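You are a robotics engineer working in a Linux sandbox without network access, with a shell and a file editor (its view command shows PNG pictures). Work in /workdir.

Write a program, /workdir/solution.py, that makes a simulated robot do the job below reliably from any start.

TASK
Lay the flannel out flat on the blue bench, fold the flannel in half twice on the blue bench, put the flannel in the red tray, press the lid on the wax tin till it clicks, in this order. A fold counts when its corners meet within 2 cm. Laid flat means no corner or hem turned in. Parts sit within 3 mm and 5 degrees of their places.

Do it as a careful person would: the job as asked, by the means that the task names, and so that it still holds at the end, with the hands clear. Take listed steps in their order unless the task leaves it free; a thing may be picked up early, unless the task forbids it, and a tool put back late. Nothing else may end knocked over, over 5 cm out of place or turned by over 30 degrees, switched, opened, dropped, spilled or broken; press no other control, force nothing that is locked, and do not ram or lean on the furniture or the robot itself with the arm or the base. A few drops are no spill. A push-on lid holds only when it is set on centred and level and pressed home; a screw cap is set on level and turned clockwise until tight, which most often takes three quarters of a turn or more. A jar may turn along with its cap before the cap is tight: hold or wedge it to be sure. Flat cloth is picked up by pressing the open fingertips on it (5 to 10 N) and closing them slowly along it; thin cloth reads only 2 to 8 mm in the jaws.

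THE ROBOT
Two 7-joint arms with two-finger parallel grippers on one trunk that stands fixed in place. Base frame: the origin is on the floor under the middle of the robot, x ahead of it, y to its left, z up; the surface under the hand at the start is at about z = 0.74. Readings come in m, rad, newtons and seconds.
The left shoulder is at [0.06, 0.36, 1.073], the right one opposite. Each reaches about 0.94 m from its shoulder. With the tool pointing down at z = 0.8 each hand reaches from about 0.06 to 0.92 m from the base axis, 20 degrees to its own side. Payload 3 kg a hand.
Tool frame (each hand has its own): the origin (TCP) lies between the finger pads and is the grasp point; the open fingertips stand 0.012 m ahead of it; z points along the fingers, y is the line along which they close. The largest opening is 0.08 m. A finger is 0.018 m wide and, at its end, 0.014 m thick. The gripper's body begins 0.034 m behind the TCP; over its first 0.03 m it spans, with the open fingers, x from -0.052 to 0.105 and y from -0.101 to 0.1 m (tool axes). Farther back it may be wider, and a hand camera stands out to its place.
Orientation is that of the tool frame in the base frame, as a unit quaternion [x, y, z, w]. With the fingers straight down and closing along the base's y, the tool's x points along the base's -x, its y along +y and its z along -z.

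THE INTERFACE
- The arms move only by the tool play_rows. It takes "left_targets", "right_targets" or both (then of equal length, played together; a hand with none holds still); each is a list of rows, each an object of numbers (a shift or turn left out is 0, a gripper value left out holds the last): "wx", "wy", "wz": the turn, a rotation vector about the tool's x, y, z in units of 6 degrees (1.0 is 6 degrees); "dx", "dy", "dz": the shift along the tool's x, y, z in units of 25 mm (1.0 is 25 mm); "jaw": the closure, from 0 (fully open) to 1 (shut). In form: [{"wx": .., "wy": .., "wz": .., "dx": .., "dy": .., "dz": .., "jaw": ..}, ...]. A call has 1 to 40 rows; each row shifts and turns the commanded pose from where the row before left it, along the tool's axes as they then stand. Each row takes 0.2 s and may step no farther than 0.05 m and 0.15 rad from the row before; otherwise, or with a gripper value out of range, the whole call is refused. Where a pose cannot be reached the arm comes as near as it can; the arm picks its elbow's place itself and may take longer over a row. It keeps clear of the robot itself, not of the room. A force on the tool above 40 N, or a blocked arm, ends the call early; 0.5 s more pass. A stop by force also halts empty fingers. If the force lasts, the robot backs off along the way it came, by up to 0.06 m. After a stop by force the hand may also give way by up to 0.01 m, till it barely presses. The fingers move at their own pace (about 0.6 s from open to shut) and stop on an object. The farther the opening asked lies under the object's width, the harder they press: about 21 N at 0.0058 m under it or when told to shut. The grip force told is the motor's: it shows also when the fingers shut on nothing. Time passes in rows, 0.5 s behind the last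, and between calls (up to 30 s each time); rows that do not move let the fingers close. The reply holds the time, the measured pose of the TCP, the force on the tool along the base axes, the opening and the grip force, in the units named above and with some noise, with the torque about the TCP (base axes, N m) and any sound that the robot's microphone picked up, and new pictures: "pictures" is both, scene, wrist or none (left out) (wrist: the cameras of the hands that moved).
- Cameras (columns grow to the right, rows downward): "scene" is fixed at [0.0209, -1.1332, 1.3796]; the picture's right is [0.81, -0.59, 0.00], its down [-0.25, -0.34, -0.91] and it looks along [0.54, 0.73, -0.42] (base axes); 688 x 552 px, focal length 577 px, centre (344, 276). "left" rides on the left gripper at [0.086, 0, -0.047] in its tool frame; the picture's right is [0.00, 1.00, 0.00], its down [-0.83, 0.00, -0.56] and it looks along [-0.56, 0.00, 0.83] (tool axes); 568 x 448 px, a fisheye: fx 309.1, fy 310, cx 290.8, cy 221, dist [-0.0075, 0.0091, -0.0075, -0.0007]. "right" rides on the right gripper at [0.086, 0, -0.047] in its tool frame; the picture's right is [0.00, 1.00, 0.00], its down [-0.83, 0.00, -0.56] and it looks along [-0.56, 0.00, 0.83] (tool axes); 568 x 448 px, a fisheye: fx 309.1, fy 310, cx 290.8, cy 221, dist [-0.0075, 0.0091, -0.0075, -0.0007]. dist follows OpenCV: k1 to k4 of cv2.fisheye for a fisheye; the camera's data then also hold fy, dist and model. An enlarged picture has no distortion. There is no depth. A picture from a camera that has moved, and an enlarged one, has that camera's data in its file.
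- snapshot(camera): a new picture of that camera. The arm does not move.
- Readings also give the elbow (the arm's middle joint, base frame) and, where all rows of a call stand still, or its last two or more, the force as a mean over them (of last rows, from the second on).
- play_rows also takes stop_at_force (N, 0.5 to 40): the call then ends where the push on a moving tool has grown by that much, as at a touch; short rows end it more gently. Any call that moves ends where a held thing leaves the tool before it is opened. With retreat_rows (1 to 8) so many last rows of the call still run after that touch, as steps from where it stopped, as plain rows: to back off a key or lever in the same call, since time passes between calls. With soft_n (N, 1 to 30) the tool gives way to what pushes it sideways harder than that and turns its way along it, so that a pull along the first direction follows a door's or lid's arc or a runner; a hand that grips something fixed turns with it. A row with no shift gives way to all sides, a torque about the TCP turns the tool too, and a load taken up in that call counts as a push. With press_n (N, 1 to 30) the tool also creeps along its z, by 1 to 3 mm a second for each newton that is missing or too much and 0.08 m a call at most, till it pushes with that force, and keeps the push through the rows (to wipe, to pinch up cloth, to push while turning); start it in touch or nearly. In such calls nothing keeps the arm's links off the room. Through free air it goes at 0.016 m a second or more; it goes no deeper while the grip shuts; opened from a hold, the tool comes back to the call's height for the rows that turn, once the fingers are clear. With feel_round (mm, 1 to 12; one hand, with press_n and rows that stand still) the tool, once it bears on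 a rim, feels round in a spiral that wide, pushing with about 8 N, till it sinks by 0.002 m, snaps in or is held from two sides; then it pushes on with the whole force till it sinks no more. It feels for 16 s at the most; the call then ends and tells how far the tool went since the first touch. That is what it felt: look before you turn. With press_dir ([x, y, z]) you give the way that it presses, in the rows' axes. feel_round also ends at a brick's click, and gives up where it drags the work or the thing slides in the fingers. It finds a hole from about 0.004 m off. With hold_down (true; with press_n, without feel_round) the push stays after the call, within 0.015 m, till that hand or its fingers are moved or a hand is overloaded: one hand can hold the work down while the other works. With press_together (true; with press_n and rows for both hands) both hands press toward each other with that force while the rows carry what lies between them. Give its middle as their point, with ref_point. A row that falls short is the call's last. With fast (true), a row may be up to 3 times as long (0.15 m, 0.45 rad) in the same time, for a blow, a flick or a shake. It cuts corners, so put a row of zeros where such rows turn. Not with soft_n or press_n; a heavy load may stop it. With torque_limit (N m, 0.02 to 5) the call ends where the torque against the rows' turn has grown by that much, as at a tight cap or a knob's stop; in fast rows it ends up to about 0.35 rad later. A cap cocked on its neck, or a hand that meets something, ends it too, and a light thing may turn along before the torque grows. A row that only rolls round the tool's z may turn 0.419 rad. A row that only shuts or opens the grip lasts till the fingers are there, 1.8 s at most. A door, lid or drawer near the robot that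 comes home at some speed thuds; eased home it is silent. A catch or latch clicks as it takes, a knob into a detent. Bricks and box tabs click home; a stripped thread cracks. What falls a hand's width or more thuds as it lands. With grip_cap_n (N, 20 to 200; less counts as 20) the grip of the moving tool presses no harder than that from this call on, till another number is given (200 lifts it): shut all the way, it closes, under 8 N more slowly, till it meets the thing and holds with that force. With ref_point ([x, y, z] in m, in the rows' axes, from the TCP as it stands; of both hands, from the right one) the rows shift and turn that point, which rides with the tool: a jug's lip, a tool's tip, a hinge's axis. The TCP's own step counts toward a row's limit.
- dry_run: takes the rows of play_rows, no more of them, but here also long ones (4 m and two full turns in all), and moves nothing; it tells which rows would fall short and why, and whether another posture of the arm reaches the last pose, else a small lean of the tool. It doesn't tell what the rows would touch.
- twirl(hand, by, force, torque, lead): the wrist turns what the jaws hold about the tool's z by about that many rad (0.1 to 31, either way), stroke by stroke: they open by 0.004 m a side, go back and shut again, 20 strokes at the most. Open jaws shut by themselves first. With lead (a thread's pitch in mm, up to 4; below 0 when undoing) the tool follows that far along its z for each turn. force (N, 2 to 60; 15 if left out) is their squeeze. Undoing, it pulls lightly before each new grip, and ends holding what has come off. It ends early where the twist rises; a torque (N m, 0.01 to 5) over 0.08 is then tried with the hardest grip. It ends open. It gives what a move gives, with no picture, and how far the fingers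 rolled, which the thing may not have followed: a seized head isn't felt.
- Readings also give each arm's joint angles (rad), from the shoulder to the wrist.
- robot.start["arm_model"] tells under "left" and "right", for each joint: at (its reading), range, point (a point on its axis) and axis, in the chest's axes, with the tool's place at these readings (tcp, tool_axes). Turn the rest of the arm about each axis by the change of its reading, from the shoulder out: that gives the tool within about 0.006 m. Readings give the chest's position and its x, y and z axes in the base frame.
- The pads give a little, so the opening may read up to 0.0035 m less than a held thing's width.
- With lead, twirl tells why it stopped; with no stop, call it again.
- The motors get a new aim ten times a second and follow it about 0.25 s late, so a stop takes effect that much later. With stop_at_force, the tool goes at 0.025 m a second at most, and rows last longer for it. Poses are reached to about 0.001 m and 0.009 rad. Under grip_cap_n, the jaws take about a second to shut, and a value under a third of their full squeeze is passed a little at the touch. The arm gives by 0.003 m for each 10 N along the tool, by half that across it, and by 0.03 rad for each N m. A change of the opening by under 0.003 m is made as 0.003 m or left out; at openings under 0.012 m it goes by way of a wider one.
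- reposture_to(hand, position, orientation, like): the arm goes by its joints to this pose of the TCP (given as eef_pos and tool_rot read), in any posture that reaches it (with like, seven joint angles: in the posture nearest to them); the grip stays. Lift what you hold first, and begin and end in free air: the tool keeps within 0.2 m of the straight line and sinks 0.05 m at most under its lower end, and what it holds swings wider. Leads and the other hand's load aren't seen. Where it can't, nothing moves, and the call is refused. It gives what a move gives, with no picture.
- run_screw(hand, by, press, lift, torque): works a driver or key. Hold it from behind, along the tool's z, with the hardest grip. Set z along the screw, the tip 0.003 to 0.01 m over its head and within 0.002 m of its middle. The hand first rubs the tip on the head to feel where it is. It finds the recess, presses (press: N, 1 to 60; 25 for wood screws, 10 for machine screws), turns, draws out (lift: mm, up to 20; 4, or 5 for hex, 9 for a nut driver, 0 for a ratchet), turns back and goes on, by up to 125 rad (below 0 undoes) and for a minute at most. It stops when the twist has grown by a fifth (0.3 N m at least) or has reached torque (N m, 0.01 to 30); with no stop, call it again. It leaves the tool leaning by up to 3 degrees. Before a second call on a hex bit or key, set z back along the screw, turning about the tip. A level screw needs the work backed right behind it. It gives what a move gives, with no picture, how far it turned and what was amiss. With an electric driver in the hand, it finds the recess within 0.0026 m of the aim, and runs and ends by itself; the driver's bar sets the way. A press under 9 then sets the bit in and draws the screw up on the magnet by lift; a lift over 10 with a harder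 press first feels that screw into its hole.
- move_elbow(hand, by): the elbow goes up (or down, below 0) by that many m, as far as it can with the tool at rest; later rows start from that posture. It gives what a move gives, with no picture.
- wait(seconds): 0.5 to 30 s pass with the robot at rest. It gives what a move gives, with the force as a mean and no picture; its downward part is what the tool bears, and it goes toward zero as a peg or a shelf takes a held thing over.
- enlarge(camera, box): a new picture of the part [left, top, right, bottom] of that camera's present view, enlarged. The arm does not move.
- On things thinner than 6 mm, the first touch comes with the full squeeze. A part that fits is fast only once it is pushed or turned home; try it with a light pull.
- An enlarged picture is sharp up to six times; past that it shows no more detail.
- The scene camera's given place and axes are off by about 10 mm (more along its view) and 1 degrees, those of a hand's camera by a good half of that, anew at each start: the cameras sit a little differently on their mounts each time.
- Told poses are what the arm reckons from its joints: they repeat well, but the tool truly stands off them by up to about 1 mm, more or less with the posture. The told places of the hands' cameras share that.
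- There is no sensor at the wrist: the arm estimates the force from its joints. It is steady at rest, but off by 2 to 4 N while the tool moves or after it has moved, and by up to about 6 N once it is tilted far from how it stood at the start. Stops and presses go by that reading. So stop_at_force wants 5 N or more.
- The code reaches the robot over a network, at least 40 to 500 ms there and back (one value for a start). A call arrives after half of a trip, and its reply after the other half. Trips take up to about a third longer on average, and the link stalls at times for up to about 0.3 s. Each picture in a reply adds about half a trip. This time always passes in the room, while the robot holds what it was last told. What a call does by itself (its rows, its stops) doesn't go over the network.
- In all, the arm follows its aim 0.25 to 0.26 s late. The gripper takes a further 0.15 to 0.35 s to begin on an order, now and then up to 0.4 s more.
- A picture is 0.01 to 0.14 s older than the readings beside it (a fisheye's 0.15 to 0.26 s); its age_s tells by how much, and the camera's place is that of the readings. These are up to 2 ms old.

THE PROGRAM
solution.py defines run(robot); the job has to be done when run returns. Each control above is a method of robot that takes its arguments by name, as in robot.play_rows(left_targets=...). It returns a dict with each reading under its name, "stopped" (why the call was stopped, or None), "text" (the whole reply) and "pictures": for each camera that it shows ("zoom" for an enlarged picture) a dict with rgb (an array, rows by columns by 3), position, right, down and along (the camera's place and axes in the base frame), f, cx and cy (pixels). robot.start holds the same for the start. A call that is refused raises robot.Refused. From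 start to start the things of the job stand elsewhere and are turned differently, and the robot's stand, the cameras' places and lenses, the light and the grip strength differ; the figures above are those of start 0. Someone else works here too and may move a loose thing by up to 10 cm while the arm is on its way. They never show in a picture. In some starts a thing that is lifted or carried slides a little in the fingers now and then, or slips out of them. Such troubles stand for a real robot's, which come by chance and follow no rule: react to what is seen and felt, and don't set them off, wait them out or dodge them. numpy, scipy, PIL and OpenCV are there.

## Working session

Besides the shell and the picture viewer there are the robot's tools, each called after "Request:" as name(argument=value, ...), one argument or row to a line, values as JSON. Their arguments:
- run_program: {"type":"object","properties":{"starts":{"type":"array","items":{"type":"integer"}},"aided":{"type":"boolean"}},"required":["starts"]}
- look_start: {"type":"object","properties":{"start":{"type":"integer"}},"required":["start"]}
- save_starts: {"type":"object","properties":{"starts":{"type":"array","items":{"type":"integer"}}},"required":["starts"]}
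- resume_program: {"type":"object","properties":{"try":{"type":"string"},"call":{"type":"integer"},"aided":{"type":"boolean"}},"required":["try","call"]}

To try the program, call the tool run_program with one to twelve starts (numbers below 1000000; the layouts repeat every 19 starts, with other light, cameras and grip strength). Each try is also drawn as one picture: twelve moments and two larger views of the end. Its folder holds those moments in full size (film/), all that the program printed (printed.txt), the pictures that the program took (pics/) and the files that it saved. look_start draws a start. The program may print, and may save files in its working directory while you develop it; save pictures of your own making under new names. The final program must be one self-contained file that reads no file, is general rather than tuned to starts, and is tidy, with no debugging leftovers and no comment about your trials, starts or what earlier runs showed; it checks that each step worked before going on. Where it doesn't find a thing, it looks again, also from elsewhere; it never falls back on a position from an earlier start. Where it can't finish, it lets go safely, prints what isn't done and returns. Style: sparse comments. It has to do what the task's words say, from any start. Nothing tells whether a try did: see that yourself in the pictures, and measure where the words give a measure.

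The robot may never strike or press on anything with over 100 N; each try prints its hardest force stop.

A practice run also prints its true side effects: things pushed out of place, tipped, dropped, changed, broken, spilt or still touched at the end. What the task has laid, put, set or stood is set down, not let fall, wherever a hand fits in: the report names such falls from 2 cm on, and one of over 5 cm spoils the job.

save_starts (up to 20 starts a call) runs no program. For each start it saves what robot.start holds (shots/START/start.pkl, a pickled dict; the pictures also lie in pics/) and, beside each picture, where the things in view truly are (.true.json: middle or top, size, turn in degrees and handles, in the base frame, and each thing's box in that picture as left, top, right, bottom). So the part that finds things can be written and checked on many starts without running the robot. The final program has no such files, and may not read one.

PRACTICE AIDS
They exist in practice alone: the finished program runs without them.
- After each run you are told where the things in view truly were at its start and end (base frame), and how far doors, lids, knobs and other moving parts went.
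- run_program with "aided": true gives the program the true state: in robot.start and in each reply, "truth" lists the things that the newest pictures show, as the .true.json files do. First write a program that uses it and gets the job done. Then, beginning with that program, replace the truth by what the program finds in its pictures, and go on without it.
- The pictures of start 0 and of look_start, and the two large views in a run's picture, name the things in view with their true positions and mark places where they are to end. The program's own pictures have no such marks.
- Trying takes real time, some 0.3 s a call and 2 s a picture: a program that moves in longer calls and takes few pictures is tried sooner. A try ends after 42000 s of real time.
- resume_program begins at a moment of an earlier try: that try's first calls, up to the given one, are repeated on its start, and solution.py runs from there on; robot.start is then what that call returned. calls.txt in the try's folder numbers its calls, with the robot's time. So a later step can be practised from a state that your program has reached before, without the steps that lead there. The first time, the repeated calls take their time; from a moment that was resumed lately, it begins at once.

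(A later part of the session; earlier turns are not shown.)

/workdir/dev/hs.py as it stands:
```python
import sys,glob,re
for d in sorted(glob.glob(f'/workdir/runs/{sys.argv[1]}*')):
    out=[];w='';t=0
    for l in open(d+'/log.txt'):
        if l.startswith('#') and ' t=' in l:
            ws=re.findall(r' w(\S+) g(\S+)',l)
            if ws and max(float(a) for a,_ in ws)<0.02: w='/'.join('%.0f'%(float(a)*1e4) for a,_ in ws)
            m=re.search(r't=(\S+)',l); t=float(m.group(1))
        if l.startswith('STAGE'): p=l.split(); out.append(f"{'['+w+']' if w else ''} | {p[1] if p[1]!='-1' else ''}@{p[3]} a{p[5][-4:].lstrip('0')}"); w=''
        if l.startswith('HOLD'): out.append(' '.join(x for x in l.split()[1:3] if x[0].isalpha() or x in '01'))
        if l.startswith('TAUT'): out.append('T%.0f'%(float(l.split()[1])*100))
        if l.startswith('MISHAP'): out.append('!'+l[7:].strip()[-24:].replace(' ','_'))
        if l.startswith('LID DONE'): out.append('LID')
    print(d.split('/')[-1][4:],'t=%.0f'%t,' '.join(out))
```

```bash
cd /workdir; cat src/d_plan.py
```

```text
# ---------------------------------------------------------------- planning

# A grasp is a spot and the direction along which the fingers close. It lies this far from an edge
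# that runs beside the fingers, and this far from one that the outer finger stands on.
BESIDE, BEYOND = 0.012, PINCH / 2 + 0.0105
# A corner that is pinched may stay turned in, so the fingers keep this much farther off.
SPARED = 0.03
# A corner that falls this far short of its place is turned in.
BLUNT = 0.0135
# A turned corner that is higher than this stands up; a lower one is likely to be tucked under.
STANDING = 0.0055


class Bench:
    """What is known of the bench: its near edge and where the tray, the tin and the lid stand."""

    grid = Grid([0.2, -0.78], [1.02, 0.52], 0.002)

    def __init__(self, edge):
        # The hands keep this side of far, for the wall behind the bench.
        self.edge, self.far = edge, edge + BENCH_DEPTH - 0.13
        self.tray = self.tin = self.lid = None

    def update(self, views):
        """Takes in new views; forgets the tray's place where they speak against it."""
        right_side = Grid([self.edge, -0.75], [0.92, 0.15], 0.002)
        for name, spot, height, least in (('lid', spot_lid, LID_HEIGHT, 0.06), ('tin', spot_tin, TIN_HEIGHT, 0.2)):
            place, score = max((spot(v, right_side, BENCH + height) for v in views), key=lambda found: found[1])
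            if score > least:
                setattr(self, name, place)
        self.update_tray(views)
        if self.tray:
            self.map_room()

    def update_tray(self, views):
        grid = Grid([self.edge, -0.3], [1.0, 0.6], 0.002)
        evidence = tray_evidence(views, grid)
        middle, turn, share = find_tray(evidence, grid)
        self.tray and log('TRAYFIT %.3f' % (share - evidence[self.to_tray(grid.xy) < 0].mean()))  # DBG
        if share > 0.85:
            self.tray = middle, turn
        elif self.tray and share > evidence[self.to_tray(grid.xy) < 0].mean() + 0.07:
            self.tray = None

    def map_room(self):
        """Maps the room for cloth on the bench, and for fingers, which also fit into the tray."""
        to_tray = self.to_tray(self.grid.xy)
        to_tin, to_lid = (norm(self.grid.xy - (9 if p is None else p)) - LID_RADIUS for p in (self.tin, self.lid))
        # A brushed tin slides aside, whereas the tray turns into the way of what catches its corner.
        self.room = np.minimum.reduce([to_tray - 0.007, to_tin + 0.007, to_lid])
        self.finger_room = np.minimum.reduce([np.abs(to_tray + 0.007) - 0.007, self.grid.xy[..., 0] - self.edge + 0.005, to_tin, to_lid])

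    def to_tray(self, xy):
        middle, turn = self.tray
        d = np.abs((xy - middle) @ heading(np.array([turn, turn + 90])).T) - TRAY_SIZE / 2
        return norm(np.maximum(d, 0)) + np.minimum(d.max(-1), 0)

    def fingers_fit(self, p):
        tips = p[:2] + np.outer(np.linspace(-1, 1, 5), (PINCH / 2 + 0.008) * heading(p[3] + 90))
        return self.grid.read(self.finger_room, tips).min() > 0.014

    def in_reach(self, poses):
        return all(p[0] < self.far and spare_reach(h, p[:2], p[2], leaning(h, p)[4]) > 0 for h, p in poses.items())

    def free_line(self, hand):
        """The start and the end of a long free strip for one hand to draw the flannel along and two to take it up from."""
        middles = Grid([self.edge + 0.08, -0.3], [self.edge + 0.36, 0.1], 0.02).xy.reshape(-1, 1, 1, 1, 2)
        along = np.outer([0.26, 0.32, 0.38, 0.44], np.linspace(-0.5, 0.5, 9))[..., None]
        spots = (middles + along * heading(np.arange(0, 360, 10))[:, None, None]).reshape(-1, 9, 2)
        start, end = spots[:, 0], spots[:, -1]
        near, far = (end + back * unit(start - end) for back in (0.03, 0.21))
        room = np.minimum(self.grid.read(self.room, spots), spots[..., 0] - self.edge).min(1)
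        later = np.max([np.min([spare_reach('left', a, TOUCH), spare_reach('right', b, TOUCH), arm_gap(a, b) - 0.13], 0)
                        for a, b in ((near, far), (far, near))], 0)
        above = np.max([spare_reach(hand, start, HANG, lean) for lean in (-30, 0, 30)], 0)
        spare = np.min([spare_reach(hand, end, TOUCH), above, later, self.far - spots[..., 0].max(1)], 0)
        astray = norm((near + far) / 2 - [self.edge + 0.2, -0.08])
        best = np.argmax(5 * norm(end - start) + ease(room - 0.04, 0.025) + ease(spare, 0.02) - 5 * astray)
        return start[best], end[best]

    def sites(self, pair, size, turns, way, then, lead, run_up, low):
        """Where to let go of a piece that is dragged along way * heading(turn), as pairs, the best first.

        size is the piece's length and width, lead how far it reaches ahead of the hands; then are
        the spots (behind the hands, to their left) that the left and the right hand are likely to
        pinch next, and low is the stretch about the end of their way along which the fingers are low.
        """
        length, width = size
        middles = Grid([self.edge, -0.45], [min(0.84, self.far - 0.01), 0.12], 0.006).xy.reshape(-1, 2)
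        across = np.linspace(-width / 2, width / 2, 10)
        piece = np.array([(u, v) for u in np.linspace(lead - length, lead, 10) for v in across])
        trail = np.array([(lead - length - u, v) for u in np.arange(0.025, run_up + 0.01, 0.025) for v in across])
        fingers = []
        for hand, yaw in zip(HANDS, pair.yaws):
            outward = SIDE[hand] * (pair.span + pair.slack() * np.array([0, 1])) / 2
            fingers += [(u, v) + t * heading(yaw + 90) for u in np.linspace(*low, 6) for v in outward for t in (-0.031, 0, 0.031)]
        found = []
        for turn in turns:
            axes = np.array([way * heading(turn), heading(turn + 90)])
            last = np.outer([1, -1], (pair.span + pair.slack()) / 2 * axes[1])
            spare, later = (np.min([spare_reach(h, middles + p, TOUCH) for h, p in zip(HANDS, spots)], 0)
                            for spots in (last, np.array(then) * [-1, 1] @ axes))
            for hand in HANDS:
                start = middles - (length + 0.05) * axes[0] + SIDE[hand] * pair.span / 2 * axes[1]
                above = np.max([spare_reach(hand, start, TOUCH + length, lean) for lean in (-30, 0, 30)], 0)
                later = np.min([later, above, self.far - start[:, 0]], 0)
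            ok = np.flatnonzero(spare > 0.002)
            spots = middles[ok, None] + np.array(fingers) @ axes
            ok = ok[np.minimum(self.grid.read(self.room, spots), spots[..., 0] - self.edge + 0.02).min(1) > 0.013]
            if not len(ok):
                continue
            spots = middles[ok, None] + piece @ axes
            room = np.minimum(self.grid.read(self.room, spots), spots[..., 0] - self.edge - 0.008)
            swept = self.grid.read(self.room, middles[ok, None] + trail @ axes).min(1)
            score = (ease(room.min(1), 0.012) + np.minimum(room, 0).sum(1) / 0.05 + 0.5 * ease(swept, 0.012) + np.minimum(swept, 0) / 0.003
                     + 0.3 * ease(spare[ok], 0.015) + 0.3 * ease(later[ok], 0.015)
                     - 0.004 * abs(turn) - 1.5 * spots[..., 0].min(1) - 0.8 * np.abs(middles[ok, 1]))
            k = np.argmax(score)
            found.append((score[k], pair.but(middle=middles[ok[k]], turn=turn)))
            found[-1][1].__class__.told = {**getattr(Pair, 'told', {}), turn: (score[k], middles[ok[k]], turn, way, pair.span, 'room', room[k].min(), swept[k], 'spare', spare[ok[k]], later[ok[k]])}  # DBG
        [log('SITE', *[a if isinstance(a, str) else np.round(a, 3) for a in Pair.told[p.turn]]) for _, p in sorted(found, key=lambda site: -site[0])[:1]]  # DBG
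        return [site for _, site in sorted(found, key=lambda site: -site[0])]

    def fitting(self, cloth, *grasps):
        """The pair that takes two grasps, if the arms can."""
        poses = sorted((pose(spot, TOUCH, bearing(closing) - 90) for spot, closing in grasps), key=lambda p: -p[1])
        if not all(cloth.under(p) > 0.004 and self.fingers_fit(p) for p in poses):
            return None
        for order in (poses, poses[::-1]):
            pair = Pair.of(*order)
            # Each camera points away from the other hand, or at the robot.
            pair.yaws = wrap(pair.yaws + [70, -70], 180) - [70, -70]
            if (all(spare_reach(h, p[:2], TOUCH) > 0.001 for h, p in zip(HANDS, order))
                    and pair.clear() and pair.but(span=pair.span - 0.8 * pair.slack()).clear()):
                return pair
        return None


def ease(margin, scale):
    """Rises with a margin and levels off at 0 once there is plenty of it."""
    x = margin / scale
    return np.where(x > 0, -np.exp(-np.abs(x)), x - 1)


def corner_grasps(tip, way):
    """The grasps at a corner that close along and across the hem that runs the given way."""
    hem, side = tip.arms[way], tip.arms[-way]
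    start = tip.point + hem * SPARED
    return (start + hem * BEYOND + side * BESIDE, hem), (start + hem * BESIDE + side * BEYOND, side)


def edge_grasps(cloth, index):
    """The grasps at a point of the outline that close along and across it."""
    point, along = (a[index % len(a)] for a in (cloth.line, cloth.along))
    inward = heading(bearing(along) + 90)
    return (point + inward * BESIDE, along), (point + inward * BEYOND, inward)


def whole_hem_holds(cloth):
    """Holds at two clean corners with a hem between them, as (merit, grasp, other grasp)."""
    corners = [tip for tip in cloth.tips if tip.square]
    for tip, end, way in product(corners, corners, (-1, 1)):
        run, length = cloth.hem(tip, way), (end.index - tip.index) * way % len(cloth.line)
        if length < run + 15 and abs(length / 1000 - CLOTH) < 0.03:
            merit = 1.0 - 200 * (tip.wavy + end.wavy) + min(run, 330) / 1000
            for (i, a), (j, b) in product(enumerate(corner_grasps(tip, way)), enumerate(corner_grasps(end, -way))):
                yield merit - (0.4 if i != j else 0.1 * (1 - i)), a, b


def hem_holds(cloth):
    """Holds on a straight stretch of the outline that runs from a tip; a clean corner is best."""
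    for tip, way in product(cloth.tips, (-1, 1)):
        for length in range(min(cloth.hem(tip, way), 330) - 45, 170, -10):
            stretch = cloth.line[(tip.index + way * np.arange(20, length + 20)) % len(cloth.line)]
            if tip.square:
                first, merit = corner_grasps(tip, way), min(cloth.hem(tip, -way), 100) / 2000
            elif to_segment(stretch, stretch[0], stretch[-1]).max() < 0.008:
                first, merit = (edge_grasps(cloth, tip.index + way * 55)[0], edge_grasps(cloth, tip.index + way * 40)[1]), -0.08
            else:
                continue
            for a, b, bonus in zip(first, edge_grasps(cloth, tip.index + way * length), (0, 0.03)):
                yield merit + bonus + length / 1000, a, b


def rim_grasps(cloth):
    """Grasps just inside the outline, as (merit, grasp); best where it lies low, as a single layer does, and at corners."""
    ends = [(t.index, 0.05 if t.square else 0.02) for t in cloth.tips] + [(k, 0) for k in range(0, len(cloth.line), 40)]
    inside = cloth.grid.xy[::2, ::2][cloth.depth[::2, ::2] > 0.009]
    corners = np.array([t.point for t in cloth.tips if t.square]).reshape(-1, 2)
    for k, bonus in ends:
        near = inside[norm(inside - cloth.line[k]) < 0.075]
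        for closing in heading(np.arange(0, 180, 30)):
            tips = near[:, None] + np.outer([-1, 1], (PINCH / 2 + 0.003) * closing)
            spared = (norm(tips[:, :, None] - corners) > SPARED + 0.008).all((1, 2))
            fit = near[spared & (cloth.grid.read(cloth.depth, tips).min(1) > 0.009)]
            if len(fit):
                away = norm(fit - cloth.line[k])
                spot = fit[away.argmin()]
                yield bonus - away.min() - 4 * cloth.height_near(spot), (spot, closing)


def rim_holds(cloth):
    """Holds well apart on the rim; on a wide footprint, both on one side of it."""
    grasps = list(rim_grasps(cloth))
    for i, (merit, a) in enumerate(grasps):
        for other, b in grasps[:i]:
            apart = norm(a[0] - b[0])
            if 0.13 < apart < 0.36:
                athwart = max(cloth.grid.read(cloth.depth, (a[0] + b[0]) / 2) - 0.04, 0) * (cloth.area > 0.49 * CLOTH ** 2)
                yield 0.6 * min(apart, 0.28) + merit + other - 4 * athwart, a, b


def folded(cloth, folds):
    """The footprint's corners, a long side first, if it is that of the flannel laid flat and folded so many times."""
    corners, stray = cloth.quad()
    sides = norm(np.roll(corners, -1, 0) - corners)
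    first = int(sides[1::2].sum() > sides[::2].sum())
    corners, sides = np.roll(corners, -first, 0), np.roll(sides, -first)
    blunt = norm(cloth.line[:, None] - corners).min(0)
    off = sides - CLOTH * np.tile([(1, 1), (1, 0.5), (0.5, 0.5)][folds], 2)
    skew = abs(norm(corners[0] - corners[2]) - norm(corners[1] - corners[3]))
    log('SHAPE', folds, 'off', off, 'stray %.4f blunt %.4f skew %.4f area %.3f' % (stray, blunt.max(), skew, cloth.area / CLOTH ** 2), corners.round(3).tolist())  # DBG
    fine = -0.016 < off.min() and off.max() < 0.012 and stray < 0.0115 and skew < 0.025 and blunt.max() < BLUNT
    if folds == 2:
        fine = fine and off.min() > -0.009 and stray < 0.0095 and blunt.max() < 0.012
    fine and folds and log('RIDGE %.1f' % cloth.ridge(), blunt)  # DBG
    return corners if fine and (folds == 0 or cloth.ridge() < 8) else None


def corners_out(cloth, corners, leeway):
    """Whether no corner is turned in, going by its own hems and by the whole outline; the leeway is for standing ones."""
    short, height = np.array([cloth.curl(corner) for corner in corners]).T
    faults = (short + norm(cloth.line[:, None] - corners).min(0)) / 2
    log('CORNERS', faults, height, leeway)  # DBG
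    return (faults < 0.0078 + leeway * np.where(height > STANDING, 1, 0.2)).all()


def turned_corner(cloth):
    """The corners of a flannel that lies flat but for one that is turned in a little, that one first."""
    corners, stray = cloth.quad()
    blunt = norm(cloth.line[:, None] - corners).min(0)
    square = np.abs(norm(np.roll(corners, -1, 0) - corners) - CLOTH).max() < 0.025
    if square and stray < 0.025 and 0.0105 < blunt.max() < 0.03:
        return np.roll(corners, -blunt.argmax(), 0)
```

```bash
cd /workdir; sed -n 1,330p src/e_job.py
```

```text
# ---------------------------------------------------------------- looking round

class Cell:
    """The robot at its bench: moves the empty hands about and keeps track of what stands where."""

    def __init__(self, robot):
        self.arms = Arms(robot)
        self.mounts = dict.fromkeys(HANDS)
        self.bench = None
        self.spot = np.array([0.55, -0.11])

    def views(self, reply):
        return [View(reply['pictures'][h], h, self.mounts[h]) for h in HANDS if h in reply['pictures']]

    def route(self, pair, z):
        """The empty hands' way to a pair, by way of a wider span where they would meet."""
        now, height = self.arms.pair(), self.arms.height()
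        path, safe = [], max(height, HOVER)
        if min(self.arms.place(h)[2] for h in HANDS) < HOVER - 0.01:
            path.append(now.at(safe))
        direct = now.sweep(pair, safe, z)
        if min(body_gap(*poses.values()) for poses in direct) > min(0.02, pair.gap() - 0.001):
            return path + direct
        first, second = (p.but(span=max(p.span, 0.27)) for p in (now, pair))
        return path + now.sweep(first, safe, safe) + first.sweep(second, safe, z) + second.sweep(pair, z, z)

    def look(self, pair, z=LOOK, opening=PINCH):
        for tries_left in (2, 1, 0):
            reply = self.arms.move(*self.route(pair, z), rest=1, opening=opening, pictures='wrist')
            if not (reply['stopped'] and tries_left):
                break
            self.arms.part()
        return self.views(reply if reply['pictures'] else self.arms.stay(HANDS, 1, pictures='wrist'))

    def begin(self):
        first = self.views(self.arms.state)
        wide = self.look(Pair([0.40, -0.1], 0, 0.56, [0, 0]), 1.12)
        turned = self.look(Pair(self.spot, 0, 0.3, [-90, 90]))
        self.mounts = calibrate(first + wide + turned)
        self.bench = Bench(near_edge(wide, turned))
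        self.bench.update(wide + turned)
        self.find_things()
        log('BENCH', self.bench.edge, self.bench.tray, self.bench.tin, self.bench.lid)  # DBG
        pickle.dump((self.mounts, BENCH, self.bench.edge, self.bench.tray, self.bench.tin, self.bench.lid), open('cal.pkl', 'wb'))  # DBG

    def find_things(self):
        bench = self.bench
        for x, y in ((0.40, -0.1), (0.55, -0.15), (0.45, 0.0), (0.5, -0.25)):
            if all(thing is not None for thing in (bench.tray, bench.tin, bench.lid)):
                return
            bench.update(self.look(Pair([x, y], 0, 0.6, [0, 0]), 1.14))
        if bench.tray is None:
            raise GiveUp('the tray is not to be seen')

    def survey(self, thickness=0.002):
        """The flannel as it lies, seen whole from above."""
        for shift in ((0, 0), (0, 0), (0, 0.15), (0, -0.3), (-0.12, 0.15), (0.2, 0)):
            self.spot = np.clip(self.spot + shift, [0.4, -0.3], [0.62, 0.25])
            views = self.look(Pair(self.spot, 0, 0.3, [-90, 90]))
            self.bench.update(views)
            if self.bench.tray is None:
                self.find_things()
            cloth = Cloth(views, BENCH + thickness, self.bench.tin)
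            if cloth.area > 0.003:
                self.spot = cloth.middle
                if cloth.whole:
                    self.arms.elbows_out()
                    return cloth
        raise GiveUp('the flannel is not to be seen whole')


# ---------------------------------------------------------------- the flannel

LOOSE, FLAT, HALF, QUARTER, STOWED = range(-1, 4)
RIM, HEM, WHOLE_HEM = range(3)
STEPS = ('laying the flannel flat', 'the first fold', 'the second fold', 'putting it in the tray', 'pressing the lid on')
ROUNDS = 60
# Where the hands pull the hanging flannel taut.
LEVEL, SPREAD_HEIGHT = dict(middle=[0.55, -0.1], turn=0), TOUCH + 0.37
# The jaws' openings for taking up a middle line and a crease.
FOLD_PINCH, SWEEP = 0.037, 0.046
# How far the fingers keep from a crease and from a stack of hems.
CREASE, STACK = 0.0055, 0.02


class Flannel:
    def __init__(self, cell):
        self.cell, self.arms, self.bench = cell, cell.arms, cell.bench
        self.stage = LOOSE
        self.last_hold = self.last_line = self.crease = self.hem_hand = None
        self.may_repeat = self.stuck = self.wiped = self.pinched = self.lifted = False
        self.doubled = self.crumpled = self.curled = self.tucked = 0
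        self.missed = []
        self.one_layer = self.alarm = None

    # Handling

    def press(self, hands, force):
        """Presses the fingertips down till they sink no farther."""
        arms = self.arms
        for _ in range(6):
            before = {h: arms.place(h)[2] for h in hands}
            arms.stay(hands, 3, press_n=force)
            if all(z - arms.place(h)[2] < 0.0006 and arms.force(h)[2] > 0.4 * force for h, z in before.items()):
                break

    def touch_down(self, poses, force):
        self.arms.move(poses, step=0.005, stop_at_force=9)
        self.press(poses, force)

    def reach_down(self, pair, hands, force):
        """From above a pair's place, sets the fingertips on the cloth."""
        reply = self.arms.move(*({h: pair.at(TOUCH + z)[h] for h in hands} for z in (0.04, 0.02, 0.012)))
        if not reply['stopped']:
            self.touch_down({h: pair.at(TOUCH)[h] for h in hands}, force)
        if reply['stopped'] or max(self.arms.place(h)[2] for h in hands) > TOUCH + 0.018:
            self.missed += [pair.at(0)[h][:2] for h in hands]
            raise Mishap('something is in the way of the fingers')

    def hover(self, pair, cloth, opening):
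        views = self.cell.look(pair, HOVER, opening)
        # A tall heap can look moved from close by, so the same lie is not doubted twice.
        doubted = self.alarm is not None and norm(cloth.middle - self.alarm) < 0.003
        if not (doubted or cloth.still_there(views, 0.018 if self.stage == LOOSE else 0.007)):
            self.alarm = cloth.middle
            raise Mishap('the flannel has moved')

    def narrowed(self, pair):
        """The pair drawn in by as much as its pinches will take up."""
        return pair.but(span=pair.span - min(pair.slack(), max(pair.gap() - 0.014, 0)))

    def approach(self, pair):
        return self.cell.route(pair, HOVER) + [pair.at(TOUCH), self.narrowed(pair).at(TOUCH)]

    def shut_along(self, hands, force):
        """Closes the pressed fingertips slowly along the cloth; returns the hands that stay empty."""
        arms = self.arms
        for _ in range(3):
            if min(arms.force(h)[2] for h in hands) < force / 2:
                self.press(hands, force)
            steps = int(max(map(arms.width, hands)) / 0.007)
            rows = {h: [dict(jaw=closure(o * (o > 0.016))) for o in np.linspace(arms.width(h), 0, steps + 2)[1:]] for h in hands}
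            if not arms.play(rows, grip_cap_n=20)['stopped']:
                break
        return [h for h in hands if h not in self.holding()]

    def pinch(self, pair, cloth, hands=HANDS, force=7, opening=PINCH):
        """Presses the open fingertips on the cloth and takes it up; returns the pair at which they hold it."""
        arms, spots = self.arms, pair.at(0)
        self.hover(pair, cloth, opening)
        self.reach_down(pair, hands, force)
        if len(hands) == 2:
            pair = self.narrowed(pair)
            arms.slide(pair.at(0), force)
        empty = self.shut_along(hands, force)
        # A miss may have shifted the cloth, so a middle line is not pinched again blindly.
        for _ in range(2):
            if empty and self.stage == LOOSE:
                log('AGAIN', empty)  # DBG
                arms.move({h: pair.at(TOUCH + 0.015)[h] for h in empty})
                arms.jaws(empty, opening)
                self.touch_down({h: pair.at(TOUCH)[h] for h in empty}, force + 2)
                empty = self.shut_along(empty, force + 2)
        self.pinched = len(empty) < len(hands)
        arms.move({h: pair.at(TOUCH + 0.025)[h] for h in hands})
        empty = [h for h in hands if h not in self.holding()]
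        if empty:
            self.missed += [spots[h][:2] for h in empty]
            raise Mishap('a pinch has missed')
        return pair

    def grip_crease(self, hands):
        """Shuts the jaws; fails where a stiff bit of crease props them open, for then the inner layer would drop out."""
        self.arms.jaws(hands, 0, grip_cap_n=20)
        if max(map(self.arms.width, hands)) > 0.009:
            raise Mishap('the crease is wedged in the jaws')

    def pinch_layers(self, pair, cloth):
        """One hand lifts the crease, which raises an arch in both open hems; the other takes that arch."""
        arms = self.arms
        first, second = sorted(HANDS, key=lambda h: -pair.at(0)[h][:2] @ self.crease)

        def heights(*z):
            return {h: pair.at(TOUCH + z)[h] for h, z in zip((first, second), z)}

        self.hem_hand = second
        self.pinch(pair, cloth, [first], 8)
        log('FIRST', arms.width(first), self.one_layer)  # DBG
        arms.move(heights(0.04, 0.015))
        arms.move(heights(0.055, 0.015), step=0.02)
        arms.play({second: [dict(jaw=closure(o)) for o in (0.038, 0.031, 0.024, 0.017, 0.0105, 0.0105, 0.0105)]}, grip_cap_n=200)
        # Pressing down with the jaws not quite shut seats the outer layer on the inner one.
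        arms.move(heights(0.012, 0.01), step=0.02)
        arms.move(heights(0.003, 0.003), step=0.005, stop_at_force=9)
        self.press([second], 6)
        self.grip_crease([second])
        self.carry(heights(0.06, 0.06))
        log('LAYERS', first, arms.width(first), arms.width(second), self.one_layer)  # DBG
        self.check_layers([second])

    def check_layers(self, hands):
        if min(map(self.arms.width, hands)) < 1.25 * self.one_layer:
            raise Mishap('the lower layer has stayed behind')

    def holding(self):
        return [h for h in HANDS if 0.0012 < self.arms.width(h) < 0.015]

    def carry(self, *path, **options):
        """Moves the held cloth along a path; goes on with the wrists farther apart where the arms block each other."""
        arms, hand = self.arms, next(iter(path[0]))
        self.lifted |= max(p[2] for p in path[-1].values()) > TOUCH + 0.07
        for _ in range(3):
            spots = np.array([arms.place(hand)] + [goal[hand][:3] for goal in path])
            reply = arms.move(*path, **options)
            if not set(path[0]) <= set(self.holding()):
                raise Mishap('a hand has lost the flannel')
            if not reply['stopped'] or 'stop_at_force' in options:
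                return reply
            if max(norm(arms.force(h)) for h in HANDS) > 12:
                break
            log('GO ON', reply['stopped'])  # DBG
            path = path[to_segment(arms.place(hand), spots[:-1], spots[1:]).argmin():]
            arms.splay += 3 * (arms.splay > 0)
        raise Mishap(reply['stopped'])

    def tighten(self, pair, z):
        """Widens the span till the cloth is taut; returns the pair at which it just is."""
        self.carry(pair.but(span=0.45).at(z), step=0.005, stop_at_force=6)
        left, right = (self.arms.force(h)[:2] @ heading(pair.turn + 90) for h in HANDS)
        pull = max(right - left, 0) / 2
        log('TAUT', self.arms.pair().span, pull, 'was', pair.span)  # DBG
        return pair.but(span=max(self.arms.pair().span - 0.003 - min(pull / 700, 0.02), pair.span - 0.004))

    def track(self, end, way, profile):
        """(pair, z) on the way to a pair's place; the profile lists (distance to go, height)."""
        return [(end.but(middle=end.middle - way * heading(end.turn) * d), TOUCH + z) for d, z in profile]

    def to_edge(self, end):
        """How far back from a pair's place both hands are off the bench."""
        return (end.middle[0] - self.bench.edge + abs(heading(end.turn)[1]) * end.span / 2) / heading(end.turn)[0]

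    def path(self, pair, z, track):
        return pair.sweep(track[0][0], z, track[0][1]) + [p.at(z) for p, z in track[1:]]

    def lay(self, track, step):
        """Drags the hanging cloth down along a track."""
        self.carry(*self.path(self.arms.pair(), self.arms.height(), track[:1]), rest=3)
        self.carry(*(p.at(z) for p, z in track[1:]), step=step)

    def leave_crease(self, ahead, tip_over):
        """Opens the leading fingers alone; tipping the crease over with the others evens the layers out."""
        arms = self.arms
        arms.jaws_beside(HANDS, 0.03, -ahead)
        start = {h: arms.pose(h) for h in HANDS}
        if tip_over:
            arms.move(*({h: p + np.r_[d * ahead, z, 0, 0] for h, p in start.items()} for d, z in ((0.012, 0), (0.022, -0.008))),
                      step=0.006, stop_at_force=12)
        arms.move({h: arms.pose(h) + [0, 0, 0.06, 0, 0] for h in HANDS})

    def smooth_out(self, pair):
        """Lets go with the fingertips pressed down and slides them on, which draws the pinched ridges flat."""
        self.arms.jaws(HANDS, 0.013)
        self.touch_down(self.arms.pair().at(TOUCH), 7)
        self.arms.jaws(HANDS, PINCH + 0.01)
        self.arms.slide(pair.at(0), 7)

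    def lay_aside(self):
        """Lets the flannel hang from one hand and draws it out to a strip on a free part of the bench."""
        arms = self.arms
        hand = max(self.holding(), key=lambda h: arms.place(h)[0])
        free = HANDS[hand == 'left']
        start, end = self.bench.free_line(hand)
        log('STRIP', hand, start, end)  # DBG
        self.cell.spot, self.last_hold, self.last_line = (start + end) / 2, None, None
        yaw, aside = easy_yaw(hand, self.cell.spot), np.array([0.36, 0.52 * SIDE[free]])
        arms.jaws([free], PINCH)
        for _ in range(4):
            if not arms.move({free: arms.above(free, HOVER + 0.05)}, {free: pose(aside, LOOK, easy_yaw(free, aside))})['stopped']:
                arms.move({hand: arms.above(hand, HANG - 0.1)}, {hand: pose(start, HANG, yaw)}, rest=2)
                if norm(arms.place(hand)[:2] - start) < 0.06:
                    arms.move({hand: pose(end + 0.02 * unit(start - end), TOUCH + 0.04, yaw)},
                              {hand: pose(end, TOUCH + 0.015, yaw)}, step=0.035)
                if not self.holding() or arms.place(hand)[2] < TOUCH + 0.045:
                    return
            arms.part()
        if arms.place(hand)[0] < self.bench.edge + 0.08:
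            raise GiveUp('the arms are blocked')

    def let_go(self):
        """Sets down what the hands still hold."""
        arms = self.arms
        if self.holding() and self.lifted:
            self.lay_aside()
        high = [h for h in self.holding() if arms.place(h)[2] > TOUCH + 0.02]
        if high:
            arms.move({h: np.r_[arms.place(h)[:2], TOUCH + 0.012, arms.pose(h)[3], 0] for h in high}, stop_at_force=12)
        if min(map(arms.width, HANDS)) < PINCH - 0.005:
            arms.jaws(HANDS, PINCH)

    # Spreading

    def fresh(self, spot):
        return all(norm(spot - miss) > 0.018 for miss in self.missed[-6:])

    def holds(self, cloth):
        """Holds as (kind, whether it was held last, grasp, other grasp), the best first."""
        found = [(merit - 1, RIM, a, b) for merit, a, b in rim_holds(cloth)]
        if cloth.area > 0.25 * CLOTH ** 2:
            found += [(merit, HEM, a, b) for merit, a, b in hem_holds(cloth)]
            found += [(merit, WHOLE_HEM, a, b) for merit, a, b in whole_hem_holds(cloth)]
        ranked = []
        for merit, kind, a, b in found:
            # The edge that was held last may be a fold; hems run from the point that hung lowest.
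            away = 0.2
            if self.last_line is not None:
                first, second = self.last_line
                away = max(abs(cross(grasp[0] - first, unit(second - first))) for grasp in (a, b))
            again = away < 0.06
            repeat = self.may_repeat and kind == WHOLE_HEM and cloth.area > 0.88 * CLOTH ** 2
            if self.fresh(a[0]) and self.fresh(b[0]) and (repeat or not again):
                # Close to a shoulder, the arm presses unsteadily.
                cramped = min(norm(grasp[0] - shoulder[:2]) for grasp in (a, b) for shoulder in SHOULDER.values()) < 0.38
                ranked.append((merit - 0.25 * again - 0.2 * cramped + 0.4 * away * (kind != WHOLE_HEM), kind, again, a, b))
        return [hold[1:] for hold in sorted(ranked, key=lambda hold: -hold[0])]

    def lifting(self, pair):
        return [pair.at(TOUCH + 0.06), pair.at(TOUCH + 0.12)] + pair.sweep(pair.but(**LEVEL), TOUCH + 0.12, SPREAD_HEIGHT)
```

```bash
cd /workdir; sed -n 330,640p src/e_job.py; cat src/g_run.py
```

```text
    def choose_hold(self, cloth):
        """The best pair to pinch with that the arms can take, its kind and whether it was held last."""
        tried = []
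        for kind, again, a, b in self.holds(cloth):
            pair = self.bench.fitting(cloth, a, b)
            if pair is None or len(tried) > 12 or any(pair.like(other) for other in tried):
                continue
            if self.arms.can(*self.approach(pair), *self.lifting(self.narrowed(pair))):
                log('HOLD', ('rim', 'hem', 'whole')[kind], 'again' * bool(again), a, b, pair.turn, pair.span, pair.yaws, 'h %.0f/%.0f' % tuple(1e3 * cloth.height_near(g[0]) for g in (a, b)))  # DBG
                return pair, kind, again
            tried.append(pair)
        return None, None, False

    def shake_out(self, cloth):
        """Lifts the flannel with one hand, so that it falls open, and lays it down anew."""
        grasps = [grasp for _, grasp in sorted(rim_grasps(cloth), key=lambda found: -found[0]) if self.fresh(grasp[0])]
        for spot, closing in grasps:
            for hand in sorted(HANDS, key=lambda h: -spare_reach(h, spot, TOUCH)):
                yaws = [wrap(bearing(closing) - 90 + 70 * SIDE[h], 180) - 70 * SIDE[h] if h == hand else -90 * SIDE[h] for h in HANDS]
                pair = Pair(spot - [0, SIDE[hand] * 0.14], 0, 0.28, yaws)
                if spare_reach(hand, spot, TOUCH) > 0 and self.bench.fingers_fit(pair.at(0)[hand]) and pair.clear():
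                    self.draw(cloth, pair)  # DBG
                    log('HOLD shake', hand)  # DBG
                    self.pinch(pair, cloth, [hand])
                    self.stuck, self.lifted = False, True
                    return self.let_go()
        raise GiveUp('the flannel is out of reach')

    def plan_wipe(self, corners):
        """The hand that wipes the first corner out along a hem, and the pairs at which it begins and ends."""
        for way, wiper in product((1, -1), HANDS):
            out, inward = unit(corners[0] - corners[way]), unit(corners[-way] - corners[0])
            first, last = (Pair.of(*(pose(corners[0] + 0.016 * inward - out * (back if h == wiper else 0.24), 0, 0) for h in HANDS))
                           .but(yaws=[-90, 90]) for back in (0.05, -0.012))
            spots = [p[:2] for pair in (first, last) for p in pair.at(0).values()]
            if (abs(first.turn) < 115 and self.bench.in_reach(last.at(TOUCH)) and self.bench.grid.read(self.bench.finger_room, spots).min() > 0.017
                    and self.arms.can(*self.cell.route(first, HOVER), first.at(TOUCH), last.at(TOUCH))):
                return wiper, first, last
        return None

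    def wipe(self, cloth, wiper, first, last):
        """Holds the flannel down with one hand and slides the other's shut fingertips over a corner."""
        arms = self.arms
        self.draw(cloth, first)  # DBG
        log('HOLD wipe', wiper, last.at(0))  # DBG
        self.wiped = True
        self.hover(first, cloth, 0.0)
        self.reach_down(first, HANDS, 7)
        arms.stay([HANDS[wiper == 'left']], 4, press_n=16, hold_down=True)
        arms.slide({wiper: last.at(0)[wiper]}, 7)
        arms.move({h: arms.above(h, TOUCH + 0.03) for h in HANDS})

    def spreading_track(self, end, way, over_edge):
        """Draws the hanging cloth over the bench's edge, or else lets it touch down with the longest run-up."""
        across = abs(np.sin(np.radians(end.yaws))).min()
        last = 0.02 + (GATHER + 0.01) * across
        landing = [(last + 0.02 - 0.028 * across, 0.035), (last, 0.008)]
        to_edge = self.to_edge(end)
        if over_edge:
            gap = to_edge + 0.05
            return self.track(end, way, [(gap, 0.37), (gap, 0.25), (gap, 0.14), (gap - 0.05, 0.12), (gap - 0.15, 0.075)] + landing)
        for run_up in np.arange(0.48 if way < 0 else min(0.44, to_edge + 0.01), 0.2, -0.01):
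            track = self.track(end, way, [(run_up, 0.325), (0.3 * run_up + 0.7 * last, 0.125)] + landing)
            if self.bench.in_reach(track[0][0].at(track[0][1])):
                break
        return track

    def spread(self, cloth, turn_over=False):
        """Lifts the flannel with both hands, pulls it taut and lays it out behind them."""
        pair, kind, again = (None, None, False) if self.stuck else self.choose_hold(cloth)
        if pair is None:
            return self.shake_out(cloth)
        self.draw(cloth, pair)  # DBG
        # Only with the same face up does the held hem come to lie flat.
        same_face = -int(np.sign((cloth.middle - pair.middle) @ heading(pair.turn)))
        way = -same_face if turn_over else 1 if kind == RIM else same_face
        turn_over and log('HOLD over')  # DBG
        over_edge = way > 0 and (kind != RIM or cloth.area > 0.62 * CLOTH ** 2)
        pair = self.pinch(pair, cloth)
        self.carry(*self.lifting(pair))
        level = self.tighten(pair.but(**LEVEL), SPREAD_HEIGHT)
        lead = BESIDE + GATHER * abs(np.sin(np.radians(pair.yaws))).min()
        trailing = [(CLOTH - lead - BESIDE, s * 0.13) for s in (1, -1)]
        for end in (site for span in np.arange(level.span, 0.12, -0.04) for site in self.bench.sites(
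                level.but(span=span), (CLOTH, CLOTH), [0, 4, -4, 8, -8, 13, -13, 19, -19], way, trailing, lead, 0.15, (-0.05, 0))):
            track = self.spreading_track(end, way, over_edge)
            if self.arms.can(*self.path(level, SPREAD_HEIGHT, track)):
                break
        else:
            raise Mishap('no room to spread the flannel')
        log('LAY way', way, 'edge' * bool(over_edge), end.middle, end.turn, 'from', track[0][0].middle)  # DBG
        self.lay(track, 0.03)
        if kind == RIM or turn_over:
            self.arms.jaws(HANDS, PINCH)
        else:
            self.smooth_out(end.but(span=end.span + end.slack() + 0.006))
        self.cell.spot = end.middle - way * heading(end.turn) * 0.15
        self.last_hold, self.last_line = kind, [self.arms.place(h)[:2] for h in HANDS]
        self.may_repeat = kind == WHOLE_HEM and not (again or turn_over)
        self.missed, self.wiped = [], False

    def straighten(self, cloth):
        """Wipes out a corner that stands up, brings one that stays tucked under to the top, or else spreads the flannel anew."""
        corners = turned_corner(cloth)
        if corners is None:
            return self.spread(cloth)
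        if cloth.curl(corners[0])[1] < STANDING:
            self.tucked += 1
            return self.spread(cloth, turn_over=self.tucked % 2 == 0)
        stroke = None if self.wiped else self.plan_wipe(corners)
        return self.wipe(cloth, *stroke) if stroke else self.spread(cloth)

    # Folding

    def folding_track(self, end):
        """Drawn over the bench's edge, the layers stay taut and their corners come on last."""
        edge = self.to_edge(end)
        return self.track(end, 1, [(edge + 0.04, 0.2), (edge + 0.04, 0.125), (edge + 0.035, 0.06), (edge, 0.04),
                                   (edge - 0.05, 0.022), (edge - 0.1, 0.013), (0, 0.013)])

    def middle_holds(self, cloth, corners):
        """Pairs on a middle line of the piece, the best first."""
        middles = (corners + np.roll(corners, -1, 0)) / 2
        found = []
        for k in range(4) if self.stage == FLAT else (0, 2):
            ends = middles[k], middles[k - 2]
            inward = unit(ends[1] - ends[0])
            inside = [CREASE if self.stage == HALF and way @ self.crease < 0 else BESIDE for way in (inward, -inward)]
            pair = Pair.of(pose(ends[0] + inside[0] * inward, 0, 0), pose(ends[1] - inside[1] * inward, 0, 0)).but(yaws=[-90, 90])
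            if abs(pair.turn) < 105 and self.bench.in_reach(pair.at(TOUCH)) and all(map(self.bench.fingers_fit, pair.at(0).values())):
                # This corner will lie on top in the end, where nothing keeps a curl down.
                top = corners[norm(corners - ends[0] + CLOTH / 2 * heading(pair.turn)).argmin()]
                curl = sum(cloth.curl(top)) if self.stage == FLAT else 0
                found.append((max(curl, 0.008) + 3e-5 * abs(pair.turn + 10), pair))
        return [pair for _, pair in sorted(found, key=lambda hold: hold[0])]

    def plan_fold(self, cloth, corners):
        """The pair that takes the piece's middle line and the track along which it is laid down."""
        half = CLOTH / 2
        for pair in self.middle_holds(cloth, corners):
            if self.stage == FLAT:
                width, splays, then = CLOTH, (0,), [(0, 0), (half - 2 * BESIDE, 0)]
            else:
                width, splays, then = half, (9, 12), [(0, s * pair.span / 2) for s in (1, -1)]
            sites = self.bench.sites(pair, (half, width), [0, 4, -4], 1, then, 0.02, 0.4, (-0.15, 0.03))
            for self.arms.splay, end in product(splays, sites):
                track = self.folding_track(end)
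                if self.arms.can(*self.approach(pair), pair.at(TOUCH + 0.2), *self.path(pair, TOUCH + 0.2, track)):
                    return pair, track
        self.arms.splay = 0
        return None, None

    def fold(self, cloth, corners):
        """Lifts the piece by its middle line, so that both halves hang together, and lays it down."""
        pair, track = self.plan_fold(cloth, corners)
        if pair is None:
            self.stage = LOOSE
            return self.spread(cloth)
        self.draw(cloth, pair)  # DBG
        log('HOLD fold', self.stage, pair.middle, pair.turn, 'to', track[-1][0].middle, track[-1][0].turn)  # DBG
        if self.stage == FLAT:
            self.pinch(pair, cloth, HANDS, 8, FOLD_PINCH)
            self.one_layer = max(map(self.arms.width, HANDS))
        else:
            self.pinch_layers(pair, cloth)
        self.carry(pair.at(TOUCH + 0.2), step=0.035)
        self.lay(track, 0.02)
        end = track[-1][0]
        self.crease = heading(end.turn)
        self.leave_crease(self.crease, self.stage == FLAT)
        self.cell.spot = end.middle - self.crease * CLOTH / 4
        self.last_hold, self.last_line = None, [p[:2] for p in end.at(0).values()]

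    # Stowing

    def tray_track(self, pair, shift):
        """Drawn over the tray's near rim, the layers stay taut; the fingers stop short of its far wall."""
        middle, turn = self.bench.tray
        end = pair.but(middle=middle + (0.168 - TRAY_SIZE / 2) * heading(turn) + shift * heading(turn + 90), turn=turn)
        return self.track(end, 1, [(0.203, 0.19), (0.203, 0.15), (0.168, 0.14), (0.128, 0.105), (0.088, 0.06),
                                   (0.048, 0.04), (0.018, 0.022), (0, 0.017)])

    def plan_stow(self, corners):
        """The pair at both ends of the last crease, and the shift along the tray's rim that the arms can follow."""
        sides = np.roll(corners, -1, 0) - corners
        k = np.argmax(heading(bearing(sides) - 90) @ self.crease)
        turn = wrap(bearing(sides[k]) - 90)
        middle = corners[k] + sides[k] / 2 - CREASE * heading(turn) - SIDE[self.hem_hand] * (STACK - 0.009) / 2 * unit(sides[k])
        pair = Pair(middle, turn, norm(sides[k]) - STACK - 0.009, [-90, 90])
        for shift, self.arms.splay in product((0, -0.014) if all(map(self.bench.fingers_fit, pair.at(0).values())) else (), (6, 9, 12, 15)):
            track = self.tray_track(pair, shift)
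            if self.arms.can(*self.approach(pair), pair.at(TOUCH + 0.19), *self.path(pair, TOUCH + 0.19, track)):
                return pair, shift
        raise GiveUp('the tray is out of reach')

    def take_crease(self, pair, cloth):
        """One finger of each hand holds the packet down while the other sweeps its last crease up."""
        arms, back = self.arms, -heading(pair.turn)
        self.hover(pair, cloth, SWEEP)
        self.reach_down(pair, HANDS, 5)
        self.pinched = True
        arms.jaws_beside(HANDS, 0.018, back, 0.004)
        arms.move({h: arms.pose(h) + [0, 0, 0.008, 0, 0] for h in HANDS})
        arms.jaws(HANDS, 0.0105)
        self.grip_crease(HANDS)
        pair = pair.but(middle=arms.pair().middle)
        lift = [(0.003, 0.03), (0.03, 0.09), (0.08, 0.14), (0.1, 0.19)]
        self.carry(*(pair.but(middle=pair.middle + d * back).at(TOUCH + z) for d, z in lift), step=0.03)
        log('CREASE', arms.width('left'), arms.width('right'), self.one_layer)  # DBG
        self.check_layers(HANDS)

    def stow(self, cloth, corners):
        arms, bench = self.arms, self.bench
        bench.tray = None
        self.cell.find_things()
        pair, shift = self.plan_stow(corners)
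        self.draw(cloth, pair)  # DBG
        log('HOLD stow', pair.middle, pair.turn, shift, arms.splay)  # DBG
        self.take_crease(pair, cloth)
        for _ in range(3):
            tray, track = bench.tray, self.tray_track(pair, shift)
            reply = self.carry(*self.path(arms.pair(), arms.height(), track[:1]), rest=3, pictures='wrist')
            bench.update_tray(self.cell.views(reply))
            if bench.tray is None or norm(bench.tray[0] - tray[0]) < 0.015:
                break
        if bench.tray is None:
            raise Mishap('the tray has moved')
        self.carry(*(p.at(z) for p, z in track[1:]), step=0.02)
        self.leave_crease(heading(tray[1]), True)
        self.cell.spot = tray[0]

    def stack(self, corners):
        """The packet's corner at which the flannel's own four corners lie."""
        return corners[np.argmax(corners @ [-1, SIDE[self.hem_hand]])]

    def assess(self, cloth):
        """How far the flannel has come, and its corners."""
        in_tray = self.bench.to_tray(cloth.line).max() < -0.003
        for stage in sorted({FLAT, max(self.stage, FLAT), self.stage + 1}, reverse=True):
            corners = folded(cloth, min(stage, QUARTER))
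            if corners is None or in_tray != (stage == STOWED) or corners[:, 0].min() < self.bench.edge - 0.003:
                continue
            # A corner that stands up may keep its curl however often it is wiped or laid anew.
            if stage == FLAT and not corners_out(cloth, corners, 0.0012 * (self.curled + 3 * self.wiped)):
                self.curled += 1
                break
            if stage >= QUARTER and norm(cloth.line - self.stack(corners)).min() > 0.0078:
                break
            return stage, corners
        return LOOSE, None

    def step(self, cloth, corners):
        if self.stage == QUARTER:
            self.stow(cloth, corners)
        elif self.stage > LOOSE:
            self.fold(cloth, corners)
        else:
            self.straighten(cloth)

    def take_stock(self, cloth):
        """Sets the stage, and notes when the layers cling together so that they have to be shaken apart."""
        self.stage, corners = self.assess(cloth)
        small = self.stage == LOOSE and cloth.area < 0.56 * CLOTH ** 2
        self.doubled = (self.doubled + (self.last_hold in (HEM, WHOLE_HEM))) * small
        self.crumpled = (self.crumpled + 1) * small
        if self.doubled > 2 or self.crumpled > 7:
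            self.stuck, self.doubled, self.crumpled = True, 0, 0
        self.last_hold, self.pinched, self.lifted = None, False, False
        return corners

    def undone(self):
        return STEPS[self.stage + 1:]

    def do(self):
        for _ in range(ROUNDS):
            self.arms.splay = 0
            cloth = self.cell.survey(0.002 * max(1, self.stage + 2))
            corners = self.take_stock(cloth)
            log('STAGE', self.stage, 'call', self.arms.count, 'area %.2f' % (cloth.area / CLOTH ** 2))  # DBG
            if self.stage == STOWED:
                self.draw(cloth)  # DBG
                return
            try:
                self.step(cloth, corners)
            except Mishap as mishap:
                log('MISHAP', mishap)  # DBG
                # The outline does not show whether the layers have shifted.
                if self.pinched:
                    self.stage = LOOSE
                self.let_go()
        cloth = self.cell.survey(); self.draw(cloth); folded(cloth, 0)  # DBG
        raise GiveUp('the flannel would not come right')

    def draw(self, cloth, pair=None):  # DBG
        self.drawn = getattr(self, 'drawn', 0) + 1  # DBG
        g = Grid([0.25, -0.48 + 0.17 * (self.stage == STOWED)], [0.9, 0.25 + 0.17 * (self.stage == STOWED)], 0.0013)  # DBG
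        v = cloth.views[0]  # DBG
        im = g.warp(v, cloth.z, v.rgb)[0][..., ::-1].copy()  # DBG
        at = lambda p: tuple(int(round(a)) for a in g.cell(p))  # DBG
        [cv2.circle(im, at(p), 0, (0, 0, 0)) for p in cloth.line[::4]]  # DBG
        [cv2.putText(im, '%d' % t.angle, at(t.point), 0, 0.45, (0, 255, 0) if t.square else (255, 255, 255)) for t in cloth.tips]  # DBG
        [cv2.line(im, *map(at, fingertips(p)), (0, 0, 255) if h == 'right' else (255, 0, 0), 2) for h, p in (pair.at(0).items() if pair else [])]  # DBG
        [cv2.drawMarker(im, at(np.array(p)), (255, 0, 255), cv2.MARKER_CROSS, 7) for p in self.arms.truth.get('flannel', {}).get('own_corners', [])]  # DBG
        cv2.imwrite('d%02d_%03d.png' % (self.drawn, self.arms.count), im)  # DBG
        log('STATE', self.drawn, 'call', self.arms.count, 'area %.2f' % (cloth.area / CLOTH ** 2), [(round(t.angle), round(t.blunt * 1e3, 1), round(t.wavy * 1e3, 2), t.square and (cloth.hem(t, -1), cloth.hem(t, 1))) for t in cloth.tips])  # DBG


def run(robot):
    cell = Cell(robot)
    job = None
    try:
        cell.begin()
        for kind in (Flannel, Lid):
            job = kind(cell)
            job.do()
    except (GiveUp, Mishap) as trouble:
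        print(f'Stopped: {trouble}. Not done: {", ".join(job.undone() if job else STEPS)}.')
        with suppress(GiveUp, Mishap):
            if job:
                job.let_go()
            cell.arms.move(*cell.route(cell.arms.pair(), LOOK))
    else:
        print('The flannel lies folded in the tray and the lid has clicked home.')
```

```bash
cd /workdir; ls runs | grep 060; ls runs/060_132 2>/dev/null | head -30; python3 dev/hs.py 060_132 2>&1 | tail -20; cat dev/sh.py; cat dev/dm.py
```

```text
060_start114
060_start115
060_start118
060_start119
060_start121
060_start124
060_start125
060_start127
060_start128
060_start129
060_start131
060_start132
"""Short view of a log."""
import sys,re,glob
for d in sorted(glob.glob(f'/workdir/runs/{sys.argv[1]}*')):
    L=open(d+'/log.txt').read().splitlines()
    a,b=(int(x) for x in sys.argv[2:4]) if len(sys.argv)>3 else (0,1e9)
    n=0
    for l in L:
        m=re.match(r'#(\d+) (\S+) t=(\S+) real=(\S+) stop=(.*?) l:',l)
        if l.startswith('#'): n=int(l[1:].split()[0])
        if not a<=n<=b: continue
        if m:
            P=re.findall(r'([lr]):\[([^\]]*)\] F\[([^\]]*)\] w(\S+) g(\S+)',l)
            print('#%s t=%s'%(m[1],m[3]),*['%s %s Fz%s w%.1f g%.0f'%(h,' '.join('%.3f'%float(v) for v in p.split()[:3]),F.split(',')[2],float(w)*1e3,float(g)) for h,p,F,w,g in P],'' if m[5]=='None' else m[5][:95])
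        elif not l.startswith(('TRAY','SITE')): print(l[:170])
import sys,glob,cv2,os
sys.path.insert(0,'/workdir'); from mont import mont
r=sys.argv[1]; w=int(sys.argv[2]) if len(sys.argv)>2 else 300
rows=[sorted(glob.glob(d+'/d[0-9]*.png')) for d in sorted(glob.glob(f'/workdir/runs/{r}*'))]
n=int(sys.argv[3]) if len(sys.argv)>3 else max(map(len,rows))
import numpy as np
ims=[];lab=[]
for row in rows:
    for k in range(-(-len(row)//n)*n):
        if k<len(row): ims.append(row[k]); lab.append(row[k].split('/')[-2][9:]+' '+os.path.basename(row[k])[:-4])
        else: ims.append(np.zeros((10,100,3),np.uint8)); lab.append('')
cv2.imwrite('/workdir/tmp/m.png',mont(ims,n,w,lab))
```

```bash
cd /workdir; python3 dev/hs.py 060_start132 2>&1 | tail -20; python3 dev/dm.py 060_start132 240 8; python3 -c "
import cv2; print(cv2.imread('/workdir/tmp/m.png').shape)"
```

```text
start132 t=2522  | @5 a.30 rim T28 [23/25] | @21 a.38 rim T31 [27/29] | @37 a.70 whole T25 [127/129] | @56 a.98 whole T25 [135/131] | 0@76 a1.02 fold 0 [25/25] | @91 a.50 hem T24 [122/127] | 0@110 a.99 fold 0 [25/17] | @125 a.50 hem T23 [127/120] | @150 a.50 rim T29 [25/27] | @165 a.48 rim T32 [25/27] | @181 a.35 rim T33 [27/29] | @197 a.27 shake right  | @211 a.35 hem T23 [135/131] | @232 a.53 hem T23 [131/131] | @251 a.97 hem T18 [129/129] | @272 a.87 whole T24 [129/127] | @299 a.80 hem T19 [139/120] | @325 a.90 hem T23 [133/125] | @346 a.94 hem T21 [131/133] | @364 a.98 hem T23 [131/139] | @385 a.96 wipe left [9/0] | @396 a.96 hem T23 [133/131] | @417 a1.00 hem over T24 [25/25] | @433 a.88 hem T20 [135/131] | @453 a.90 whole T24 [133/133] | @472 a.96 hem T23 [133/131] | @493 a1.01 wipe left [0/0] | @502 a.94 hem T25 [131/135] | @522 a1.01 wipe right [0/0] | 0@532 a1.01 fold 0 [25/17] | 1@546 a.50 fold 1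 [40/55] | 2@570 a.26 stow [46/53] | @588 a.27 rim T17 [23/23] | @605 a.32 rim T37 [25/23] | @620 a.32 rim T33 [17/27] | @641 a.64 hem T23 [127/123] | @668 a.96 hem T22 [133/131] | @686 a.99 hem T23 [133/131] | @706 a1.00 wipe right [0/0] | @721 a1.00 hem T25 [133/131] | @741 a1.01 wipe left [0/0] | 0@755 a1.00 fold 0 [27/25] | 1@770 a.51 fold 1 !an_arm_fell_short [38/44] | @802 a.18 rim T15 [19/19] | @818 a.35 rim !an_arm_fell_short [25/19] | @843 a.41 hem T20 [125/133] | @862 a.78 hem T21 [133/133] | 0@881 a.99 fold 0 !a_pinch_has_missed [25/0] | @891 a.94 hem T25 [125/123] | @921 a1.00 whole T26 [131/133] | @941 a1.00 wipe right [0/0] | @952 a1.01 whole again T21 [133/125] | @974 a.86 whole T26 [125/135] | @994 a.80 whole T25 [125/125] | @1024 a.98 whole again T25 [135/123] | @1054 a.95 hem T23 [131/127] | @1074 a.98 wipe right [0/0] | @1084 a.99 whole T25 [106/133] | 0@1103 a1.00 fold 0 !a_pinch_has_missed [25/0] | @1119 a.94 whole again T26
(1704, 1920, 3)
```

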